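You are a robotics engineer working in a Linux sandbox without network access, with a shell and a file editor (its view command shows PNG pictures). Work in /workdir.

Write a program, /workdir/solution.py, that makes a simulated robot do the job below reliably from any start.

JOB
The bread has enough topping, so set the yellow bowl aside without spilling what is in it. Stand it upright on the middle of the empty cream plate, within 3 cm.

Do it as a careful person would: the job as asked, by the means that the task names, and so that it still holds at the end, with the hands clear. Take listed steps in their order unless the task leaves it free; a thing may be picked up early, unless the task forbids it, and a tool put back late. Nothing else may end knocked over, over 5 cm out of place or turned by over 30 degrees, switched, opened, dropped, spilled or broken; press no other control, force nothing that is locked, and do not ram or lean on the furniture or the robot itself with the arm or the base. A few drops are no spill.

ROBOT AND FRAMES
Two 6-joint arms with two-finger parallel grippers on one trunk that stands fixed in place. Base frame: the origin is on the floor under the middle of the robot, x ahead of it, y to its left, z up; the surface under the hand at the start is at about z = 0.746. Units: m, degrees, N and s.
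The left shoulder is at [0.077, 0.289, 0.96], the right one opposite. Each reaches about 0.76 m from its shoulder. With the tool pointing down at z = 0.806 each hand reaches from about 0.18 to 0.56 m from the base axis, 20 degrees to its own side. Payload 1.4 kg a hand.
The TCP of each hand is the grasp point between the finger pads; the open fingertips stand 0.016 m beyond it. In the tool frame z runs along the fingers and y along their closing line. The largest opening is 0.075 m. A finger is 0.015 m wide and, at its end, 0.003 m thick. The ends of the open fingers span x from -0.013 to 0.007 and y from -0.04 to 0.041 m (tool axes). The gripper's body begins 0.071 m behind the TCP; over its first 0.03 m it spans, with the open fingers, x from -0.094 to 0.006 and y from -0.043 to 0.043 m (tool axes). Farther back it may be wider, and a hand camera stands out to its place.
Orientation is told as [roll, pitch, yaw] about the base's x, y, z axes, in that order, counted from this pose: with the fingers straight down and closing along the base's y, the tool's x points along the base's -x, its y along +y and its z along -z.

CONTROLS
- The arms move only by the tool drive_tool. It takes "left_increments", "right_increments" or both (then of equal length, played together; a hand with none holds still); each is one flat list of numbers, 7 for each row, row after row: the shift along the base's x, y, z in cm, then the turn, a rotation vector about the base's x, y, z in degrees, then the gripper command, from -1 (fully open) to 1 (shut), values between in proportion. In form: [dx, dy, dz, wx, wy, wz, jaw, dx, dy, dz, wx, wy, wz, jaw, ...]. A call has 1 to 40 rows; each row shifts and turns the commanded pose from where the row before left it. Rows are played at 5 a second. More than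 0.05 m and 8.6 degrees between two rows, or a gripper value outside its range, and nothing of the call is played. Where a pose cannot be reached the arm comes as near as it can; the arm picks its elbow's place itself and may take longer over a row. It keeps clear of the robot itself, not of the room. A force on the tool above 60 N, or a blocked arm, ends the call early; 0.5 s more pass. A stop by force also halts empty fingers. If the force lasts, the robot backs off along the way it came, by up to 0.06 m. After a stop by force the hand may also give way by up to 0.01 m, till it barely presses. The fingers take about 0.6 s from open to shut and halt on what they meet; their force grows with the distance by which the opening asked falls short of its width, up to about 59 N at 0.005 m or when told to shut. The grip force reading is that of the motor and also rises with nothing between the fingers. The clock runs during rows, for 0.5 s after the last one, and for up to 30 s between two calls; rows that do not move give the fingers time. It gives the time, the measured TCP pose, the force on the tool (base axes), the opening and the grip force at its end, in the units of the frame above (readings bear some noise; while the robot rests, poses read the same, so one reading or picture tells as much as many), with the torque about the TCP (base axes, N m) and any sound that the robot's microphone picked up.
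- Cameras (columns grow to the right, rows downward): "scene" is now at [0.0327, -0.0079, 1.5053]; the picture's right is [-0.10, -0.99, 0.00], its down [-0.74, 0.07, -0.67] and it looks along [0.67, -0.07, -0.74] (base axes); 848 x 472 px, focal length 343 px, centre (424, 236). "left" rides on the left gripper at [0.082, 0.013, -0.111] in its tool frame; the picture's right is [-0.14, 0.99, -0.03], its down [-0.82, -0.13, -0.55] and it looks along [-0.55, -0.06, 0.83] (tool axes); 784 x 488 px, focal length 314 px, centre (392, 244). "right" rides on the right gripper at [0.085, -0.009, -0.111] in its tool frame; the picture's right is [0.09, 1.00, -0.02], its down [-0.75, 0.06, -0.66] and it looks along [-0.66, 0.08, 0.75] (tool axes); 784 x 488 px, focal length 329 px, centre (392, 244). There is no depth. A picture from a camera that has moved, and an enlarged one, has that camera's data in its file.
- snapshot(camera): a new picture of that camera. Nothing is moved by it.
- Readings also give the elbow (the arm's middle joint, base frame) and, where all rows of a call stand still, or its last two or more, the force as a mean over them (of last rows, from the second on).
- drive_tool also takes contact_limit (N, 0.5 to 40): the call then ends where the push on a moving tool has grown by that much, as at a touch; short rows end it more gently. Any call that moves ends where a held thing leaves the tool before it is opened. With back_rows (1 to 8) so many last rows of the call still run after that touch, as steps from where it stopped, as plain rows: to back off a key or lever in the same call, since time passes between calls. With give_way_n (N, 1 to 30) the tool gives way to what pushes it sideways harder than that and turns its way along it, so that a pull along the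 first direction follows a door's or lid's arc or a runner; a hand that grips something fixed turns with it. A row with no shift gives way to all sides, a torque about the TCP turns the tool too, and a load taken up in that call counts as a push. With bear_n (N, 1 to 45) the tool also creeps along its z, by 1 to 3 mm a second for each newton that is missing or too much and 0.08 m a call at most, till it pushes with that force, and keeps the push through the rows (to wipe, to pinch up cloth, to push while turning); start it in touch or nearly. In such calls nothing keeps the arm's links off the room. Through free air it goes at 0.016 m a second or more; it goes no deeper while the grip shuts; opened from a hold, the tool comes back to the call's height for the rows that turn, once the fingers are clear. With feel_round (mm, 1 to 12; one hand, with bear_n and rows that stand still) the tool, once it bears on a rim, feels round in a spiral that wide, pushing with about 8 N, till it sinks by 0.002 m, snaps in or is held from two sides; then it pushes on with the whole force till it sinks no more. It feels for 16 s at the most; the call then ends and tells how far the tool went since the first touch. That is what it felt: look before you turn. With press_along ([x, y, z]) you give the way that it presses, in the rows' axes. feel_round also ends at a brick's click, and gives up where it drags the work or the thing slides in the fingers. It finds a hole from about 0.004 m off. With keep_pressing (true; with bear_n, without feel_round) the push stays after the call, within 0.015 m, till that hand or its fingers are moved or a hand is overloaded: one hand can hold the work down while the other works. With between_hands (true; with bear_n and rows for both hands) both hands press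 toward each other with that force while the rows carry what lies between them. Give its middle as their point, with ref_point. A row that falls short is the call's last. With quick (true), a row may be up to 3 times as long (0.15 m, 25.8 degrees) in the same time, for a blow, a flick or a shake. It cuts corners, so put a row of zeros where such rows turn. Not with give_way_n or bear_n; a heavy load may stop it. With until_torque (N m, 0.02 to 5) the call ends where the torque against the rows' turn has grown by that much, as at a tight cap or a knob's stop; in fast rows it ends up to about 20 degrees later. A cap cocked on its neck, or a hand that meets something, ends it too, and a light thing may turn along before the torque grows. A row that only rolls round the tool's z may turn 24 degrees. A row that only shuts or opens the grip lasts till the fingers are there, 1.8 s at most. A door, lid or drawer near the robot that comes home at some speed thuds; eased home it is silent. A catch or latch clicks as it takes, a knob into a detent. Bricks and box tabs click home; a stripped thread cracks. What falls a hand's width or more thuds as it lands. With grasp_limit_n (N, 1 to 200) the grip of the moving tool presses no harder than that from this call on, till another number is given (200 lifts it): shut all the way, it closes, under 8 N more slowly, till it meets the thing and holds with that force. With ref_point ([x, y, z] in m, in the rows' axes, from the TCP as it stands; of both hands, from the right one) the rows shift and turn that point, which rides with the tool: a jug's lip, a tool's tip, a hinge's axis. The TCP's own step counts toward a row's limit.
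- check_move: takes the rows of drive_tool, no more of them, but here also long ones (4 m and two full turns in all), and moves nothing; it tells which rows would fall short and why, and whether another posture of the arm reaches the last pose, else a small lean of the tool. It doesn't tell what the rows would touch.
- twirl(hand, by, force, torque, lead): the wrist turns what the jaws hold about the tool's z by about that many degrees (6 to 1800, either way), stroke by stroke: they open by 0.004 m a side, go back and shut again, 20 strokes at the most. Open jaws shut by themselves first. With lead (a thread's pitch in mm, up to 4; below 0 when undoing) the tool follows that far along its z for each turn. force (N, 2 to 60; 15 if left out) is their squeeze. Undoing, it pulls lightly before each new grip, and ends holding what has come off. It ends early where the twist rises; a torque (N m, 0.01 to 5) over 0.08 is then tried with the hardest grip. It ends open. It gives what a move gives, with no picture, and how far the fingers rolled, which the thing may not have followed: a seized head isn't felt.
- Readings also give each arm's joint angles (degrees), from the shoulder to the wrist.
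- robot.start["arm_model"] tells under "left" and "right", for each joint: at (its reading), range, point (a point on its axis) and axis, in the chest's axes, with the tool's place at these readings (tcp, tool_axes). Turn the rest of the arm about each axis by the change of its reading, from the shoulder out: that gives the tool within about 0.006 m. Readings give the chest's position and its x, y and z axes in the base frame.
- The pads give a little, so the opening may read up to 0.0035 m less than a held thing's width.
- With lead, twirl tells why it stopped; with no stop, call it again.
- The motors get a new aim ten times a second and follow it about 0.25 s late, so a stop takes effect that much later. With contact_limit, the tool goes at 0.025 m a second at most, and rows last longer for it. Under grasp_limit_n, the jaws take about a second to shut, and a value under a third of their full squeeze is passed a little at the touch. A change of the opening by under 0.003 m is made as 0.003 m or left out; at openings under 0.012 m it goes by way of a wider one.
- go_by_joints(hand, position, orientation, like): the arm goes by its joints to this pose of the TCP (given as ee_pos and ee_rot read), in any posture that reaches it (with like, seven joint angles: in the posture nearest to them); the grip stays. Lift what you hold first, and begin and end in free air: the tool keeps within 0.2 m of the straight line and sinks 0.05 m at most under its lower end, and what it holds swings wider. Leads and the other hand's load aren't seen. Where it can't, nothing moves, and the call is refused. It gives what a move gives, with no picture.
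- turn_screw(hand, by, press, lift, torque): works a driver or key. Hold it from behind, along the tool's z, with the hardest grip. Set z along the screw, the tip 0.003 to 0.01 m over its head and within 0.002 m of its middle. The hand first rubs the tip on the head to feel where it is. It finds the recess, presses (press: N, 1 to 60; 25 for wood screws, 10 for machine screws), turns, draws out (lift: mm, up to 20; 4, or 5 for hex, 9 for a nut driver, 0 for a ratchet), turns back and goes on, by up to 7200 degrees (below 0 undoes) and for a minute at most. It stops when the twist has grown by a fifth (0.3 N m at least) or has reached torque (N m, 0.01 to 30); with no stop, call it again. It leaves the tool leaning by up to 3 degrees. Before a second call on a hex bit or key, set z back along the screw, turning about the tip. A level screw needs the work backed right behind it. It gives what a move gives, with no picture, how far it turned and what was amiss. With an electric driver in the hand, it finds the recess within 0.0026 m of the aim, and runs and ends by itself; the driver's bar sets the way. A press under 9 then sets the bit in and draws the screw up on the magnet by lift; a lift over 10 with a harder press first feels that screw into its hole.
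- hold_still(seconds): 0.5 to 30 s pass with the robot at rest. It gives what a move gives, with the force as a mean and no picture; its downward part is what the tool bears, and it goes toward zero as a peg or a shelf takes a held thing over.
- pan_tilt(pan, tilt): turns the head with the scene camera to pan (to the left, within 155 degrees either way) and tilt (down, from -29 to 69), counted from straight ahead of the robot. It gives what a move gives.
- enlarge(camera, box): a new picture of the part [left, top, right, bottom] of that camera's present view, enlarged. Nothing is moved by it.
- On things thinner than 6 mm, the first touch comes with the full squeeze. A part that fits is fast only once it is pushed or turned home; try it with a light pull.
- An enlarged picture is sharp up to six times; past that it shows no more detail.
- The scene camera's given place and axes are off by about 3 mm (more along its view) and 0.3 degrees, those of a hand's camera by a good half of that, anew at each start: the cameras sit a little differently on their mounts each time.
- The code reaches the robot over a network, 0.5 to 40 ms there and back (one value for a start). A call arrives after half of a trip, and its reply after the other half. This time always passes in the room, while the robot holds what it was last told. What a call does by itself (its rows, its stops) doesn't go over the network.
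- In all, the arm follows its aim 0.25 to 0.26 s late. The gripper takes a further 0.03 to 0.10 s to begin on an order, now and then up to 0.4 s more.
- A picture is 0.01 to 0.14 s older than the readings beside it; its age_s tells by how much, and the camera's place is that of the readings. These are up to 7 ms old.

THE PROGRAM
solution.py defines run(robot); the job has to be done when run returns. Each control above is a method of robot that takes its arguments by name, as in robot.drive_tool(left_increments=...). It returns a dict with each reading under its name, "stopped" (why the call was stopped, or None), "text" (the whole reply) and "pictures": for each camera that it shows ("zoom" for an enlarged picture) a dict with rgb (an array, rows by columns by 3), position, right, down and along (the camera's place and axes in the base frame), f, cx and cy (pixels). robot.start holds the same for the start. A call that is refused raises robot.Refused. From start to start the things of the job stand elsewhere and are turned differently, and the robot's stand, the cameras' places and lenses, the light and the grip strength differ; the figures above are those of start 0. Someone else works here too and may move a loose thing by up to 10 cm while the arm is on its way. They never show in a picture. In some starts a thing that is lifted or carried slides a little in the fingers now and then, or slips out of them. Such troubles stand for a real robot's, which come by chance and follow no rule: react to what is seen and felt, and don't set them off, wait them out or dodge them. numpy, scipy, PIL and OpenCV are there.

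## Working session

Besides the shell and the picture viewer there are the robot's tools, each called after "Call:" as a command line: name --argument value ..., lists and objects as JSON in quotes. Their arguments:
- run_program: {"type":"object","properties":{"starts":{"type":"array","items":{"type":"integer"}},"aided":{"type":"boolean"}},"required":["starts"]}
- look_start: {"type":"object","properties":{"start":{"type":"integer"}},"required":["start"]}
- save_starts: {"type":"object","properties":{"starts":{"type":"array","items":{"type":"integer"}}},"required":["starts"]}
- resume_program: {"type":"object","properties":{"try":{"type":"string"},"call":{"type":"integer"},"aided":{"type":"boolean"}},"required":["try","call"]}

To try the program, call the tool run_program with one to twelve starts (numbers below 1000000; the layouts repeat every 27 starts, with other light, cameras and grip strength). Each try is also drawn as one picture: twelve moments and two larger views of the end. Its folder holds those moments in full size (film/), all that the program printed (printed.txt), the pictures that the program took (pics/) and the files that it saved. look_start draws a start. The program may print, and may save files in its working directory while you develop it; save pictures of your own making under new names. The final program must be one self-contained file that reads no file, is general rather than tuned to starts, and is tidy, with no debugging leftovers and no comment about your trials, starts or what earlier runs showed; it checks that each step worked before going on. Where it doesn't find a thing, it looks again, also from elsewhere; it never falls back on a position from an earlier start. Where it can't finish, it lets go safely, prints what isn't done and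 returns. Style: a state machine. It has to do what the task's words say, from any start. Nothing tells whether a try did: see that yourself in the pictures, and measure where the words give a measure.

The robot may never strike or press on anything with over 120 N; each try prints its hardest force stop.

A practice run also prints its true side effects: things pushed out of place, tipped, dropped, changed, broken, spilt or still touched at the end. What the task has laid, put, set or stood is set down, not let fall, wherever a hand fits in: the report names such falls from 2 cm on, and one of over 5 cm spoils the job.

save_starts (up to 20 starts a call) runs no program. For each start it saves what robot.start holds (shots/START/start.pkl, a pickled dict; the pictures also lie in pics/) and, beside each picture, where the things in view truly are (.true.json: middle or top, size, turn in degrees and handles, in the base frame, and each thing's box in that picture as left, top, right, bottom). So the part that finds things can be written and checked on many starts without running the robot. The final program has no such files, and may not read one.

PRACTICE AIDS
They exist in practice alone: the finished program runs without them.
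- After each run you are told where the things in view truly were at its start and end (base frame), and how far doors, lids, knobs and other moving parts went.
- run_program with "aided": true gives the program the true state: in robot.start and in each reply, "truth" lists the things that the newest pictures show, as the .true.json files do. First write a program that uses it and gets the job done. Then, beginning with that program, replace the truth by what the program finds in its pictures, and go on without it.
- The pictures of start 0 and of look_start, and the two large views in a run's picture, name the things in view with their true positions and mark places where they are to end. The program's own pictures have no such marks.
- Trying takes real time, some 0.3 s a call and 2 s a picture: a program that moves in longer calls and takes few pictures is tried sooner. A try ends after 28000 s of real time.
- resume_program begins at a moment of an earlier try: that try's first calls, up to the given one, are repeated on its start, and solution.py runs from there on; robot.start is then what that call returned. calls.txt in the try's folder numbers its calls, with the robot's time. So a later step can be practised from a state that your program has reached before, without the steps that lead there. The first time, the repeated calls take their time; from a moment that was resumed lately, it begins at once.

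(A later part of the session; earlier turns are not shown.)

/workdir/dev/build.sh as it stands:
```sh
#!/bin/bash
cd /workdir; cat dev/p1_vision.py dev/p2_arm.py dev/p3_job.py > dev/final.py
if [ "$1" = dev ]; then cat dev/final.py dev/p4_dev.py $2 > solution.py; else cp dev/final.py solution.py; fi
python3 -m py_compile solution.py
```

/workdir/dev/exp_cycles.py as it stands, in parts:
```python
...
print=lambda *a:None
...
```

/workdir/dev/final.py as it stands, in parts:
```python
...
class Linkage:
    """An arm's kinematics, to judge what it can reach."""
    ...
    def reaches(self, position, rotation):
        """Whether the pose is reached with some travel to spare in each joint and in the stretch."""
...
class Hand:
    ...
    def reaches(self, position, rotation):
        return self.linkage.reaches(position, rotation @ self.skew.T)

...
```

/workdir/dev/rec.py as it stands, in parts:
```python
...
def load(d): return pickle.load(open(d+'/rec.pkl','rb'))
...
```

```bash
cd /workdir && cat dev/p3_job.py; cat dev/p4_dev.py
```

```text
# ---------------------------------------------------------------- the job

PINCH_DEPTH = 0.007   # of the TCP under the rim
STRADDLE = 0.036      # opening with which the fingers pass the wall
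WALL_GAPS = (0.0015, 0.008)  # openings read while the wall alone is between the pads
CARRY_HEIGHT = 0.036  # of the bowl's underside over the table: just clear of the plate's rim
SAG = 0.006           # by which a loaded hand stays under its command
LEG = 0.14            # longest stretch carried without a look at the bowl
CENTRED, ALLOWED = 0.018, 0.030
CLOSING = (0.022, 0.013, 0)
MAX_PICKS, MAX_STEPS = 8, 160


@dataclass
class Grip:
    """A way to pinch the wall on the side of the bowl that faces the arm."""
    swing: float   # lean of the fingers along the wall, which adds reach
    round: float   # place on the rim, counted from the point nearest the arm
    facing: int    # 1: the hand's camera looks to the left, -1: to the right

    def pose(self, hand, bowl):
        tilt = turn(swing_onto(UP, bowl.axis))
        frame = tilt @ turn((hand.linkage.bearing(bowl.rim) + 180 + self.facing * self.round) * UP)
        wall = np.array([[0, self.facing, 0], [self.facing, 0, 0], [0, 0, -1.0]])
        rotation = frame @ turn([0, WALL_SLOPE, 0]) @ wall @ turn([0, self.swing, 0])
        return bowl.rim + frame @ [WALL_RADIUS, 0, -PINCH_DEPTH], rotation


def foot_of(bowl):
    """The middle of the bowl's foot, at the height of its lowest point."""
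    return bowl.rim - BOWL_HEIGHT * bowl.axis - BOWL_FOOT * np.sin(np.radians(bowl.tilt)) * UP


def standing_on(place):
    return Dish(place + BOWL_HEIGHT * UP, UP)


class Job:
    """A state machine: each state is a method that returns the next one, or None at the end."""

    def __init__(self, robot):
        self.robot = robot
        self.hands = [Hand(robot, side) for side in ("left", "right")]
        self.hand = self.hands[0]
        self.head = None
        self.table = NOMINAL_TABLE
        self.bowl = self.plate = self.clearance = self.grip = None
        self.held = None      # the bowl in tool axes, while it is in the fingers
        self.place = None     # where its foot is to stand
        self.to_plate = False
        self.route = []
        self.picks = 0
        self.trouble = "it took too many steps"

    def run(self):
        state = self.survey
        for _ in range(MAX_STEPS):
            try:
                state = state()
            except (Interrupted, self.robot.Refused) as reason:
                print(f"A move ended early: {reason}")
                state = self.recover
            if state is None:
                return
        self.give_up()

    # -- looking

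    def head_view(self, pan, tilt):
        if self.head != (pan, tilt):
            self.robot.pan_tilt(pan=pan, tilt=tilt)
            self.head = (pan, tilt)
        return View(self.robot.snapshot(camera="scene")["pictures"]["scene"])

    def close_up(self, view, point):
        half = 0.13 * view.scale(point) * view.size / view.size[1]
        middle = np.clip(view.project(point), half, view.size - half)
        box = [int(value) for value in (*(middle - half), *(middle + half))]
        return View(self.robot.enlarge(camera="scene", box=box)["pictures"]["zoom"])

    def middle(self, height=0.0):
        """The middle of the area that the arms share."""
        return np.array([0.55, 0.0, self.table + height])

    def seek_bowl(self, view):
        rough = find_bowl(view, Dish(self.middle(BOWL_HEIGHT), UP), 0.6, 0.01, 3.0)
        return rough and find_bowl(self.close_up(view, rough.rim), rough, 0.08, 0.05)

    def seek_plate(self, view, bowl):
        view.hide(outline(view, BOWL_RINGS, bowl), 1)
        for rough in plate_rims(view, Dish(self.middle(PLATE_HEIGHT), UP), 0.55, 0.003, 1.0):
            if apart(rough.rim, bowl.rim) < PLATE_RADIUS + BOWL_RADIUS or bare_share(view, rough) > 0.85:
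                close = self.close_up(view, rough.rim)
                close.hide(outline(close, BOWL_RINGS, bowl), 4)
                for plate in plate_rims(close, rough, 0.04, 0.01, 1.0):
                    if plate.seen > 0.7 * plate.showing:
                        return plate
        return None

    def look_at_held(self):
        """Measure how the bowl sits in the fingers. Returns the picture, or None if it is lost."""
        hand = self.hand
        expected = Dish(hand.position + hand.rotation @ self.held.rim, hand.rotation @ self.held.axis)
        view = hand.look()
        self.bowl = find_bowl(view, expected, 0.08, 0.03, 15.0, hand.position) or expected
        if hand.gap < WALL_GAPS[0]:
            return None
        self.held = Dish((self.bowl.rim - hand.position) @ hand.rotation, self.bowl.axis @ hand.rotation)
        view.hide(outline(view, BOWL_RINGS, self.bowl), 5)
        return view

    # -- planning

    @staticmethod
    def lean_needed(hand, grip, bowl):
        position, rotation = grip.pose(hand, bowl)
        reach = hand.lean_to_reach(position, rotation, position, 18, (0.0, 0.06))
        return reach[2] if reach else np.inf

    def best_grip(self, hands, place):
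        """The least lean with which a hand takes the bowl to a place, with that hand and grip."""
        facing = 1 if place[1] > self.bowl.rim[1] - 0.05 else -1
        options = []
        for hand in hands:
            stretch = max(apart(point, hand.linkage.base) for point in (self.bowl.rim, place))
            for grip in (Grip(10, 5, facing), Grip(18, 15, facing), Grip(25, 20, facing)):
                lean = max(self.lean_needed(hand, grip, bowl) for bowl in (self.bowl, standing_on(place)))
                options.append((lean + 0.05 * grip.swing + stretch, lean, hand, grip))
        return min(options, key=lambda option: option[0])[1:]

    def plate_floor(self):
        return flat(self.plate.rim) + (self.table + PLATE_FLOOR) * UP

    def handover_place(self):
        """A free place on the table that both hands reach."""
        def merit(place):
            room = self.clearance.at(place)
            if self.plate:
                room = min(room, apart(place, self.plate.rim) - PLATE_RADIUS)
            stretch = max(apart(place, hand.linkage.base) for hand in self.hands)
            return 10 * min(room, 0.10) - 3 * max(stretch, 0.57) - 0.5 * apart(place, self.bowl.rim)

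        return max(level_grid(self.middle() - [0.06, 0, 0], 0.09, 0.015).reshape(-1, 3), key=merit)

    def carrying_pose(self, foot):
        """The tool's pose that holds the bowl as level as reach allows, its foot at a point."""
        rotation = self.grip.pose(self.hand, standing_on(foot))[1]
        rotation = turn(capped(swing_onto(rotation @ self.held.axis, UP), 25)) @ rotation
        position = foot - foot_of(Dish(rotation @ self.held.rim, rotation @ self.held.axis))
        reach = self.hand.lean_to_reach(position, rotation, foot, 21)
        return reach and (reach[0] + BOWL_FOOT * np.sin(np.radians(reach[2])) * UP, reach[1])

    # -- states

    def survey(self):
        """Clear the view, find both dishes and judge whether the job is done."""
        for hand in sorted(self.hands, key=lambda other: other is not self.hand):
            hand.park()
        for pan, tilt in ((0, 54), (0, 46), (18, 58), (-18, 58)):
            view = self.head_view(pan, tilt)
            self.bowl = self.seek_bowl(view)
            self.plate = self.bowl and self.seek_plate(view, self.bowl)
            if self.plate:
                break
        else:
            return self.fail("the cream plate" if self.bowl else "the yellow bowl" + " was not found")
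        offset = apart(foot_of(self.bowl), self.plate.rim)
        print(f"The bowl stands {100 * offset:.1f} cm from the plate's middle.")
        if self.bowl.tilt < 5:
            self.bowl.axis = UP
            if apart(self.bowl.rim, self.plate.rim) < CENTRED:
                print("Done: the bowl stands upright on the middle of the plate.")
                return None
        if self.picks == 0:
            self.table = (self.bowl.rim[2] - BOWL_HEIGHT + self.plate.rim[2] - PLATE_HEIGHT) / 2
        self.clearance = Clearance(view, self.middle(), (self.bowl, self.plate))
        return self.plan

    def plan(self):
        """Choose the hand, its grip and where it takes the bowl."""
        self.picks += 1
        if self.picks > MAX_PICKS:
            return self.fail("repeated attempts did not bring the bowl there")
        self.place, self.to_plate = self.plate_floor(), True
        lean, self.hand, self.grip = self.best_grip(self.hands, self.place)
        if lean > 5:
            half_way = self.handover_place()
            first_lean, hand, grip = self.best_grip(self.hands, half_way)
            if first_lean < lean and apart(half_way, self.bowl.rim) > 0.04:
                lean, self.hand, self.grip = first_lean, hand, grip
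                self.place, self.to_plate = half_way, False
        if np.isinf(lean):
            return self.fail("the bowl or the plate is out of reach")
        return self.approach

    def approach(self):
        """Bring the fingers down astride the wall in stages, looking at the bowl after each."""
        hand = self.hand
        hand.opening = STRADDLE
        for rise, back, speed in ((0.075, 0.03, FAST), (0.04, 0.0, SLOW), (0.0, 0.0, SLOW)):
            position, rotation = self.grip.pose(hand, self.bowl)
            reach = hand.lean_to_reach(position, rotation, position, 24, (0.0, 0.06))
            if not reach:
                return self.withdraw
            goal = position + rise * UP + back * flat(reach[1][:, 0])
            hand.glide(goal, reach[1], speed)
            hand.trim(goal, 0.02 if back else 0.004)
            seen = find_bowl(hand.look(), self.bowl, 0.15)
            if not seen or apart(seen.rim, self.bowl.rim) > (0.035 if back else 0.012):
                print("The bowl is not where it was.")
                return self.withdraw
            # The bowl's axis is known, so any lean that the hand sees in it is the hand's own.
            correction = turn(capped(swing_onto(seen.axis, self.bowl.axis), 8))
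            hand.skew = hand.read_rotation.T @ correction @ hand.rotation
            self.bowl.rim = hand.position + correction @ (seen.rim - hand.position)
        hand.trim(self.grip.pose(hand, self.bowl)[0], 0.003)
        if apart(self.bowl.rim, self.plate.rim) > PLATE_RADIUS + BOWL_RADIUS:
            self.table = self.bowl.rim[2] - BOWL_HEIGHT
        return self.pinch

    def pinch(self):
        """Shut on the wall and check that it alone is between the pads."""
        hand = self.hand
        for opening in CLOSING[:-1]:
            hand.set_opening(opening, 1)
        hand.set_opening(CLOSING[-1])
        self.held = Dish((self.bowl.rim - hand.position) @ hand.rotation, self.bowl.axis @ hand.rotation)
        if not self.look_at_held() or hand.gap > WALL_GAPS[1]:
            print("The fingers did not get a clean hold of the wall.")
            return self.release
        start = foot_of(self.bowl)
        self.route = [start] + self.clearance.route(start, self.place)
        return self.carry

    def carry(self):
        """Lift the bowl or take it one stretch farther, then check how it sits."""
        hand, here = self.hand, flat(foot_of(self.bowl))
        way = flat(self.route[0]) - here
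        legs = np.ceil(np.linalg.norm(way) / LEG + 1e-6)
        pose = self.carrying_pose(here + way / legs + (self.table + CARRY_HEIGHT) * UP)
        if not pose:
            return self.redirect
        hand.glide(pose[0] + SAG * UP, pose[1], CARRYING if np.linalg.norm(way) > 0.03 else SLOW)
        hand.trim(flat(hand.position) + pose[0][2] * UP, 0.007)
        if not self.look_at_held():
            return self.recover
        if legs == 1:
            self.route.pop(0)
        if self.route:
            return self.carry
        return self.align if self.to_plate else self.lower

    def align(self):
        """Check with the hand's camera that the plate lies under the bowl."""
        view = self.look_at_held()
        if not view:
            return self.recover
        rims = plate_rims(view, Dish(flat(self.place) + (self.table + PLATE_HEIGHT) * UP, UP), 0.12, 0.004, 1.5)
        return self.lower

    def redirect(self):
        return self.fail("redirect")

    def lower(self):
        """Go down in small steps until the hand no longer follows: the bowl then rests."""
        hand = self.hand
        floor = self.table + (PLATE_FLOOR if self.to_plate else 0.0)
        pose = self.carrying_pose(flat(self.place) + floor * UP)
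        if not pose:
            return self.redirect
        position, rotation = pose
        hand.glide(position + 0.012 * UP, rotation)
        if not self.look_at_held():
            return self.recover
        hand.glide(hand.aim + capped(flat(self.place - foot_of(self.bowl)), 0.01) - 0.003 * UP, rest=0)
        least_lag = hand.position[2] - hand.aim[2]
        while hand.aim[2] > position[2] - 0.03:
            hand.glide(hand.aim - 0.003 * UP, rest=0)
            lag = hand.position[2] - hand.aim[2]
            least_lag = min(least_lag, lag)
            if lag > max(least_lag, 0.0) + (0.006 if hand.position[2] < position[2] + 0.008 else 0.015):
                break
        return self.release

    def release(self):
        """Open slowly, so that the bowl settles between the fingers."""
        for opening in (0.013, 0.022, STRADDLE):
            self.hand.set_opening(opening, 2)
        self.held = None
        return self.withdraw

    def withdraw(self):
        """Rise off the bowl, with the wall kept midway between the fingers."""
        hand = self.hand
        goal = flat(hand.position) + max(hand.position[2], self.table + 0.125) * UP
        if hand.position[2] < self.table + 0.09:
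            bowl = find_bowl(hand.look(), self.bowl, 0.05)
            if bowl:
                spoke = flat(hand.position - bowl.rim)
                goal += capped(WALL_RADIUS * unit(spoke) - spoke, 0.01)
            hand.glide(flat(goal) + (hand.position[2] + 0.008) * UP, rest=0)
        reach = hand.lean_to_reach(goal, hand.rotation, goal, 15)
        hand.glide(goal, reach and reach[1], rest=0)
        return self.survey

    def recover(self):
        """After a stop or a slip, go on from what the fingers and the camera tell."""
        self.hand.read(self.robot.hold_still(seconds=1.0))
        if self.held and self.look_at_held():
            self.route = [foot_of(self.bowl)] + (self.route or [self.place])
            return self.carry
        if self.held:
            print("The bowl has slipped out of the fingers.")
            self.held = None
        return self.withdraw

    def fail(self, trouble):
        self.trouble = trouble
        return self.give_up

    def give_up(self):
        print(f"Not done: the bowl is not on the middle of the plate; {self.trouble}.")


def run(robot):
    Job(robot).run()


# ==== development wrapper
import pickle as _pk, functools as _ft
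np.set_printoptions(precision=4,suppress=True,linewidth=220)
_LOG=open('log.txt','w');_REC=[];_T={}
def _log(*a): print(*a,file=_LOG,flush=True)
def _mm(v): return (np.asarray(v)*1000).round().astype(int).tolist()
def _d(d): return 'None' if d is None else f'{_mm(d.rim)} t{d.tilt:.1f} s{d.seen:.2f}'+(f'/{d.showing:.2f}' if hasattr(d,'showing') else '')
class _Spy:
    def __init__(s,r): s._r=r;s.start=r.start;s.Refused=r.Refused;s.n=0;s.chips=np.zeros((0,4));s.job=None
    def __getattr__(s,name):
        f=getattr(s._r,name)
        def g(**kw):
            s.n+=1;r=f(**kw)
            if name=='drive_tool':
                h=[x for x in s.job.hands if x.side+'_increments' in kw][0];k=h.side
                p=np.array(r[k+'_ee_pos'])
                extra=[l for l in r['text'].split('\n') if not l.startswith(('left','right','chest','head','time'))]
                _log(f'  #{s.n} {r["time"]} {k[0]} n{len(kw[k+"_increments"])//7} p',_mm(p),'lag',_mm(p-h.aim),'F',np.round(r[k+'_contact_force']).astype(int).tolist(),'gap',r[k+'_finger_gap'],r[k+'_grip_force'],'q',np.round(r[k+'_joint angles']).astype(int).tolist()[3:],r['stopped'] or '',*extra)
            elif name in('snapshot','enlarge'):
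                _T.clear();_T.update({t['name']:t for t in r.get('truth',[]) if t['name'] in('yellow bowl','plate')})
                _log(f'  #{s.n}',name,kw['camera'],*[f"| {n[-5:]} {_mm(t['centre'])} t{t['tilt']} y{t['yaw']}" for n,t in _T.items()])
                if 'yellow bowl' in _T and kw['camera']!='scene':
                    b=_T['yellow bowl'];Rz=turn(b['yaw']*UP)
                    C=np.array([[*((np.array(t['centre'])-b['centre'])@Rz*1000),t['yaw']-b['yaw']] for t in r['truth'] if 'chip' in t['name'] and apart(t['centre'],b['centre'])<0.058]).reshape(-1,4)
                    if len(C) and len(s.chips):
                        D=C[:,None]-s.chips[None];same=((np.linalg.norm(D[...,:3],axis=2)<3.5)&(np.abs((D[...,3]+180)%360-180)<12)).any(1)
                        _log(f'      chips same {same.sum()}/{len(C)}')
                    s.chips=np.vstack([C,s.chips])[:60]
                s.pic=list(r['pictures'].values())[0];s.cam=kw['camera']
            else: _log(f'  #{s.n}',name,kw)
            return r
        return g
def run(robot):
    spy=_Spy(robot);job=spy.job=Job(spy);G=globals()
    def wrapf(name,show):
        f=G[name]
        def g(view,*a,**k):
            import copy
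            args=[(x.rim.copy(),x.axis.copy()) if isinstance(x,Dish) else x for x in a]
            r=f(view,*a,**k);_log('     ',name,show(r))
            _REC.append(dict(fn=name,n=spy.n,cam=spy.cam,state=spy.state,pic={k:(cv2.imencode('.png',v)[1] if k=='rgb' else v) for k,v in spy.pic.items()},origin=view.origin,axes=view.axes,free=cv2.imencode('.png',view.free)[1],args=args,truth=dict(_T),tcp=job.hand.position,R=job.hand.rotation,gap=job.hand.gap))
            return r
        G[name]=g
    wrapf('find_bowl',_d);wrapf('plate_rims',lambda r:' ; '.join(_d(x) for x in r[:3]))
    for name in 'survey plan approach pinch lift carry align redirect lower release withdraw recover give_up'.split():
        if hasattr(job,name):
            def mk(f,name):
                def g():
                    spy.state=name;_log(name.upper())
                    r=f()
                    if name=='plan': _log('   PLAN',job.hand.side,job.grip,'place',_mm(job.place),job.to_plate,'table',round(job.table,4))
                    if name=='approach': _log('   SKEW',Rotation.from_matrix(job.hand.skew).as_rotvec(degrees=True).round(1),'table',round(job.table,4))
                    if job.held is not None: _log('   HELD',_mm(job.held.rim),job.held.axis.round(2),'depth',round(1000*job.held.rim@job.held.axis,1))
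                    return r
                return g
            setattr(job,name,mk(getattr(job,name),name))
    if '_hook' in G: G['_hook'](job,spy)
    try: job.run()
    finally: _pk.dump(_REC,open('rec.pkl','wb'))
```

View /workdir/start0/pics/000_scene.png

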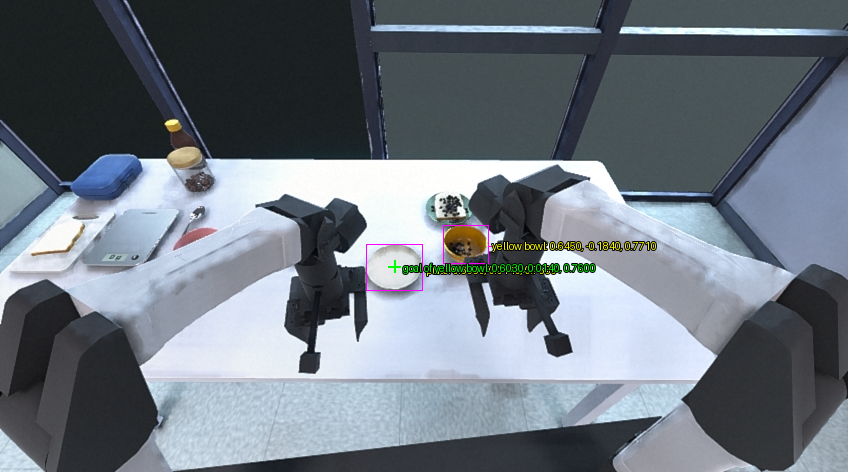

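```bash
cd /workdir && ls; ls runs | tail -30; cat dev/exp_cycles.py; cat dev/rec.py dev/mont.py; cat dev/base.py; ls shots | tr '\n' ' '
```

```text
__pycache__
data
dev
pics
runs
shots
solution.py
start0
007_start4
008_start4
009_start4
010_start4
011_start4
012_start4
013_start0
013_start31
014_start29
014_start33
014_start36
015_start33
015_start36
016_start33
017_start33
018_start33
019_start33
020_start33
021_start3
021_start30
021_start57
021_start84
022_start111
022_start138
022_start30
022_start84
023_start111
023_start138
023_start30
023_start84

import json,os
print=lambda *a:None
def run(robot):
    global SQUEEZE,PINCH_DEPTH,WALL_SLOPE
    rng=np.random.default_rng(int(abs(robot.start['pictures']['scene']['position'][0])*1e6)+int.from_bytes(os.urandom(3),'big'))
    heard=[]
    class Spy:
        start=robot.start;Refused=robot.Refused
        def __getattr__(s,n):
            def g(**k):
                r=getattr(robot,n)(**k)
                if 'heard' in r['text']: heard.append(r['text'].count('thud'))
                Spy.last=r
                if 'right_grip_force' in r: Spy.force=r['right_grip_force'];Spy.t=r['time']
                return r
            return g
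    job=Job(Spy());job.survey();h=job.hand=job.hands[1];job.grip=Grip(-15,-35,-1);c0=job.clearance;job.approach()
    mem=[np.zeros((0,4))];out=open('cycles.jsonl','w')
    def look(pinched):
        v=h.look();T=Spy.last['truth'];b=[t for t in T if t['name']=='yellow bowl'][0];Rz=turn(b['yaw']*UP)
        C=np.array([[*((np.array(t['centre'])-b['centre'])@Rz*1000),t['yaw']-b['yaw']] for t in T if 'chip' in t['name'] and apart(t['centre'],b['centre'])<0.05 and t['centre'][2]>b['centre'][2]-0.02]).reshape(-1,4)
        D=C[:,None]-mem[0][None];same=((np.linalg.norm(D[...,:3],axis=2)<4.5)&(np.abs((D[...,3]+180)%360-180)<20)).any(1);mem[0]=np.vstack([C,mem[0]])[:42]
        e=Dish(np.array(b['centre'])+0.025*UP+look.bias,UP)
        f=find_bowl(v,e,0.05,0.03,15,h.position if pinched else None) or e
        if not pinched: look.bias=f.rim-0.025*UP-b['centre']
        d=h.position-f.rim;hd=sum(heard);heard.clear()
        return f,dict(same=int(same.sum()),n=len(C),gap=h.gap,F=Spy.force,tilt=b['tilt'],yaw=b['yaw'],ang=float((np.degrees(np.arctan2(d[1],d[0]))-b['yaw'])%360),depth=float(-d@f.axis),axis=(f.axis@h.rotation).round(3).tolist(),rim=(-d@h.rotation).round(4).tolist(),heard=hd,t=Spy.t)
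    look.bias=np.zeros(3);home=np.array([0.50,-0.16,0]);sw=-15
    for i in range(CYCLES):
        cfg=draw_cfg(rng,i);SQUEEZE,PINCH_DEPTH,WALL_SLOPE=cfg['F'],cfg['depth'],cfg['slope']
        R=dict(cfg=cfg);bowl,R['open']=look(False);bowl.axis=UP;job.bowl=bowl;g=job.grip=Grip(cfg['swing'],-25,-1)
        try:
            p,r=g.pose(h,bowl);p=p+cfg.get('dx',0)*r[:,0];h.glide(p-0.003*UP,r,rest=1);h.trim(p,0.003)
            for o in cfg.get('closing',(0.02,0.011)): h.set_opening(o,1)
            h.set_opening(0);R['shut']=dict(R['open'],gap=h.gap,F=Spy.force,depth=float(bowl.rim[2]-h.position[2]))
            a=rng.uniform(-12,12);to=Dish(bowl.rim+capped(home-flat(bowl.rim)+flat(rng.uniform(-.03,.03,3)),0.06),UP);q,r2=Grip(cfg['swing'],-25+a,-1).pose(h,to);z=h.position[2]
            h.glide(h.position+0.045*UP,rest=0);h.glide(flat(q)+(z+0.042)*UP,r2);_,R['up']=look(True)
            h.glide(flat(q)+(z-0.008)*UP)
            h.set_opening(0.014,2);h.set_opening(0.036,2)
        except Interrupted as e:
            R['lost']=str(e)[:80]
        if 'lost' in R or R['up']['heard'] or R['up']['same']<0.5*R['up']['n']:
            h.glide(h.position+0.08*UP);h.opening=0.036;job.survey();v=job.head_view(0,54);v.hide(outline(v,BOWL_RINGS,job.bowl),1)
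            R['chips']=[c.round(3).tolist() for c in find_chips(v,job.middle(0.004),0.5) if c0.at(c)>0.012];R['bowl']=job.bowl.rim.round(3).tolist()
            out.write(json.dumps(R)+'\n');out.flush()
            job.grip=Grip(-15,-25,-1);PINCH_DEPTH=0.007
            if len(R['chips'])>8 or job.approach()!=job.pinch: break
        else: out.write(json.dumps(R)+'\n');out.flush()
    h.glide(h.position+0.08*UP);h.park();robot.pan_tilt(pan=90,tilt=-20)
import sys,pickle,importlib;sys.path.insert(0,'/workdir/dev')
import numpy as np,cv2
import final as F
from PIL import Image
def load(d): return pickle.load(open(d+'/rec.pkl','rb'))
def view(r):
    p=dict(r['pic']);p['rgb']=cv2.imdecode(p['rgb'],1);v=F.View(p);v.origin=r['origin'];v.axes=r['axes'];v.free=cv2.imdecode(r['free'],0);v.raw=p['rgb'];return v
def args(r): return [F.Dish(*a) if isinstance(a,tuple) else a for a in r['args']]
def draw(v,items,text=''):
    im=v.raw.copy()
    cs,_=cv2.findContours(v.free,cv2.RETR_LIST,cv2.CHAIN_APPROX_NONE);cv2.drawContours(im,cs,-1,(0,255,255),1)
    for rings,d,col in items:
        if d is not None:
            for p in F.outline(v,rings,d): cv2.circle(im,tuple(int(x) for x in p.round()),1,col,-1)
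    cv2.putText(im,text,(5,20),0,0.6,(255,0,255),2);return im
def sheet(ims,cols=2,scale=1,fn='/tmp/m.png'):
    w,h=max(i.shape[1] for i in ims),max(i.shape[0] for i in ims)
    M=Image.new('RGB',(w*cols,h*((len(ims)+cols-1)//cols)))
    for i,im in enumerate(ims): M.paste(Image.fromarray(im),(w*(i%cols),h*(i//cols)))
    M.resize((int(M.width*scale),int(M.height*scale)),Image.LANCZOS).save(fn)
if __name__=='__main__':
    ims=[]
    for spec in sys.argv[1:]:
        d,ns=spec.split(':');R=load('/workdir/runs/'+d)
        for n in ns.split(','):
            items=[]
            for r in R:
                if r['n']==int(n):
                    v=view(r)
                    if r['fn']=='find_bowl': items.append((F.BOWL_RINGS,F.find_bowl(v,*args(r)),(255,0,0)))
                    else: items+=[(F.PLATE_RINGS,p,(0,255,0)) for p in F.plate_rims(v,*args(r))[:1]]
            ims.append(draw(v,items,d+' '+n))
    sheet(ims,2,1 if len(ims)<=2 else 0.75)
import sys;sys.path.insert(0,'/workdir/dev')
from rec import *
import glob
ims=[]
for spec in sys.argv[1:]:
    d,ns=spec.split(':')
    for n in ns.split(','):
        f=sorted(glob.glob(f'/workdir/runs/{d}/pics/{int(n):03d}_*.png'))[-1];im=np.array(Image.open(f).convert('RGB'));cv2.putText(im,d+' '+n,(5,20),0,0.6,(255,0,255),2);ims.append(im)
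sheet(ims,2,1 if len(ims)<=2 else 0.8)
import numpy as np, pickle
from scipy.spatial.transform import Rotation as Rot
R0=np.diag([-1.,1,-1])
np.set_printoptions(precision=4,suppress=True,linewidth=200)
LOG=open('log.txt','w')
def log(*a): print(*a,file=LOG,flush=True)
def pose(r,h): return np.array(r[h+'_ee_pos']),Rot.from_euler('xyz',r[h+'_ee_rot'],degrees=True).as_matrix()@R0
def proj(c,p):
    d=np.array(p)-c['position']; z=d@c['along']
    return np.array([c['cx']+c['f']*(d@c['right'])/z,c['cy']+c['f']*(d@c['down'])/z])
def thing(r,n):
    for t in r['truth']:
        if t['name']==n: return t
class H:
    def __init__(s,robot,h):
        s.robot=robot;s.h=h;s.p,s.R=pose(robot.start,h);s.jaw=-1
    def go(s,p=None,R=None,jaw=None,v=0.03,n=None,tag='',**kw):
        p=s.p if p is None else np.array(p,float);R=s.R if R is None else R
        if jaw is not None: s.jaw=jaw
        w=Rot.from_matrix(R@s.R.T).as_rotvec(degrees=True)
        n=n or int(max(1,np.ceil(np.linalg.norm(p-s.p)/v),np.ceil(np.linalg.norm(w)/7)))
        rows=[float(x) for _ in range(n) for x in (*((p-s.p)*100/n),*(w/n),s.jaw)]
        r=s.robot.drive_tool(**{s.h+'_increments':rows},**kw)
        s.p,s.R=p,R
        s.show(r,tag);return r
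    def show(s,r,tag):
        mp,mR=pose(r,s.h);s.mp,s.mR=mp,mR
        log(tag,r['time'],'p',mp,'err mm',((mp-s.p)*1000).round(1),'rot',Rot.from_matrix(mR@s.R.T).as_rotvec(degrees=True).round(1),'F',r[s.h+'_contact_force'],'T',r[s.h+'_wrist_torque'],'gap',r[s.h+'_finger_gap'],r[s.h+'_grip_force'],'q',np.round(r[s.h+'_joint angles']),r['stopped'] or '')
def grasp(c,az,slope,swing,side,r=0.054):
    az,slope,swing=np.radians([az,slope,swing])
    u=np.array([np.cos(az),np.sin(az),0]);up=np.array([0,0,1.])
    z=-np.cos(slope)*up-np.sin(slope)*u
    n=np.cos(slope)*u-np.sin(slope)*up
    y=side*n;x=np.cross(y,z)
    R=np.c_[x,y,z]@Rot.from_rotvec([0,swing,0]).as_matrix()
    return c+r*u,R
def zoom(robot,cam,c,p,w,h):
    u,v=proj(c,p);H_,W=c['rgb'].shape[:2]
    u=np.clip(u,w,W-w);v=np.clip(v,h,H_-h)
    return robot.enlarge(camera=cam,box=[int(u-w),int(v-h),int(u+w),int(v+h)])
0 1 10 11 12 13 2 3 4 5 6 7 8 9 
```

```bash
cd /workdir && ls runs/023_start30/pics | head -40 | tr '\n' ' '; python3 - <<'E'
import json,glob,pickle,numpy as np
for s in range(14):
    f=glob.glob(f'shots/{s}/**/*scene*.true.json',recursive=True)[0]
    T=json.load(open(f))
    T=T if isinstance(T,list) else T.get('things',T)
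    o=[]
    for t in T:
        if 'chip' in t['name']: continue
        c=t.get('centre') or t.get('top')
        if abs(c[1])<0.5: o.append(f"{t['name']}{np.round(c[:2],2).tolist()}")
    print(s,*o)
E
```

```text
000_left.json 000_left.png 000_right.json 000_right.png 000_scene.json 000_scene.png 004_scene.json 004_scene.png 005_zoom.json 005_zoom.png 006_zoom.json 006_zoom.png 009_right.json 009_right.png 012_right.json 012_right.png 016_right.json 016_right.png 017_right.json 017_right.png 025_right.json 025_right.png 034_scene.json 034_scene.png 035_zoom.json 035_zoom.png 036_zoom.json 036_zoom.png 037_scene.json 037_scene.png 040_right.json 040_right.png 043_right.json 043_right.png 047_right.json 047_right.png 051_right.json 051_right.png 060_right.json 060_right.png 0 yellow bowl[0.64, -0.18] plate[0.6, 0.01]
1 yellow bowl[0.43, -0.14] plate[0.55, 0.2]
2 yellow bowl[0.52, -0.22] plate[0.57, 0.2]
3 yellow bowl[0.56, -0.13] plate[0.62, 0.21]
4 yellow bowl[0.48, -0.16] plate[0.62, 0.15]
5 yellow bowl[0.52, -0.13] plate[0.53, 0.23]
6 yellow bowl[0.54, -0.28] plate[0.6, 0.02]
7 yellow bowl[0.52, -0.28] plate[0.64, 0.09]
8 yellow bowl[0.56, -0.06] plate[0.56, 0.16]
9 yellow bowl[0.58, -0.15] plate[0.51, 0.2]
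10 yellow bowl[0.54, -0.08] plate[0.68, 0.2]
11 yellow bowl[0.52, -0.14] plate[0.53, 0.13]
12 yellow bowl[0.51, -0.28] plate[0.53, 0.16]
13 yellow bowl[0.44, -0.12] plate[0.59, 0.19]
```

```bash
cd /workdir && python3 dev/mont.py 023_start30:4,9,12,25
```

```text
(no output)
```

View /tmp/m.png

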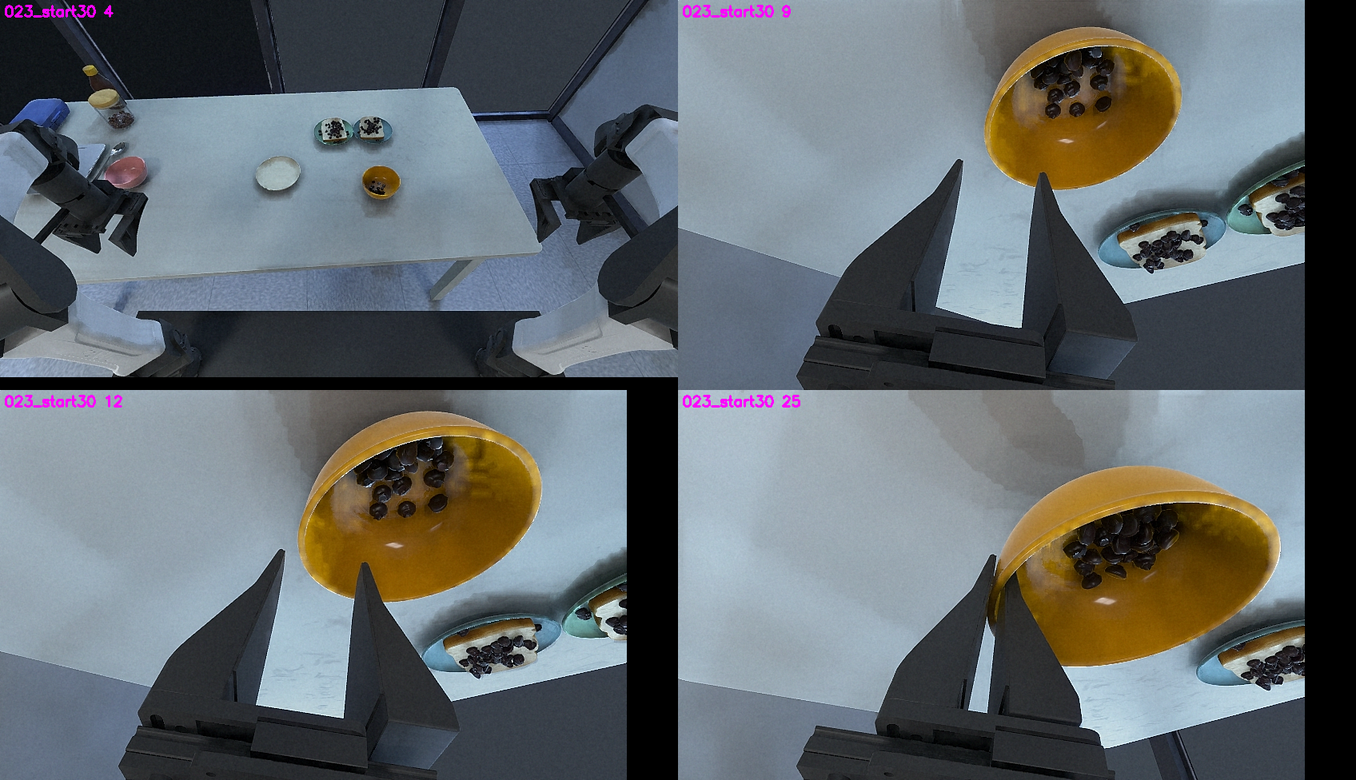

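```bash
cd /workdir && dev/build.sh && python3 - <<'E'
import sys,pickle,time;sys.path.insert(0,'dev')
import numpy as np, final as F
np.set_printoptions(precision=3,suppress=True)
s=pickle.load(open('shots/3/start.pkl','rb'))
L=F.Linkage(s,'right');print(L.points,L.axes,np.degrees(L.limits),np.degrees(L.home),L.tcp,L.tool,L.span,sep='\n')
for x in (0.5,0.7):
    t=time.time()
    for i in range(20): r=L.reaches(np.array([x,-0.2,0.8]),F.FINGERS_DOWN)
    print(r,(time.time()-t)/20)
E
python3 - <<'E'
import json,glob,numpy as np
rows=[]
for f in sorted(glob.glob('/workdir/runs/02[23]*/cycles.jsonl')):
    for l in open(f):
        R=json.loads(l)
        if 'up' in R and R['cfg']['depth']>=0.0135:
            rows.append((R['cfg']['depth']*1000,R['cfg']['slope'],R['cfg']['F'],R['cfg']['swing'],R['shut']['depth']*1000,R['shut']['gap']*1000,R['up']['depth']*1000,R['up']['tilt'],R['up']['gap']*1000,R['up']['F'],R['up']['same']/max(R['up']['n'],1)))
A=np.array(rows);np.set_printoptions(precision=1,suppress=True,linewidth=200)
q=A[:,-1]>0.5
print(len(A),'calm',q.sum());print(np.percentile(A[q],[0,10,50,90,100],axis=0));print('events');print(np.percentile(A[~q],[0,10,50,90,100],axis=0))
E
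```

```text
[[ 0.06  -0.3    0.919]
 [ 0.077 -0.31   0.96 ]
 [ 0.1   -0.323  1.223]
 [ 0.317 -0.449  1.196]
 [ 0.35  -0.469  1.122]
 [ 0.316 -0.449  1.087]]
[[ 0.     0.     1.   ]
 [ 0.502  0.865  0.   ]
 [ 0.502  0.865  0.   ]
 [ 0.502  0.865  0.   ]
 [-0.865  0.502  0.004]
 [-0.009 -0.007 -1.   ]]
[[-148.  -88.    2.  -88.    2. -118.]
 [ 173.  118.  175.   88.  178.  118.]]
[-30.12   5.64 104.25  70.34  90.57 -30.04]
[ 0.271 -0.45   0.956]
[[-1.     0.002 -0.009]
 [ 0.002  1.    -0.007]
 [ 0.008 -0.007 -1.   ]]
0.5162122160691764
True 0.0009270668029785156
False 0.00510178804397583
159 calm 108
[[ 16.   12.   18.  -22.    9.7   3.7   0.6   0.    3.7  16.2   0.5]
 [ 16.   12.   18.  -22.   12.4   4.9  14.2   1.7   4.8  18.    0.7]
 [ 16.   12.   28.  -12.   14.9   5.9  18.    4.    5.7  30.1   1. ]
 [ 16.   12.   50.  -12.   17.    6.8  20.9   6.    6.5  53.8   1. ]
 [ 16.   12.   50.  -12.   18.9   8.4  23.    9.    7.8  59.3   1. ]]
events
[[ 16.   12.   18.  -22.   10.9   4.2   5.6   1.    3.9  14.5   0. ]
 [ 16.   12.   18.  -22.   12.7   4.8  11.6   2.    4.8  16.5   0. ]
 [ 16.   12.   28.  -12.   14.9   5.6  16.6   4.    5.3  28.6   0.1]
 [ 16.   12.   50.  -12.   16.8   6.5  19.9   6.    6.   58.7   0.5]
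 [ 16.   12.   50.  -12.   17.3   8.7  21.1   8.    6.8  59.5   0.5]]
```

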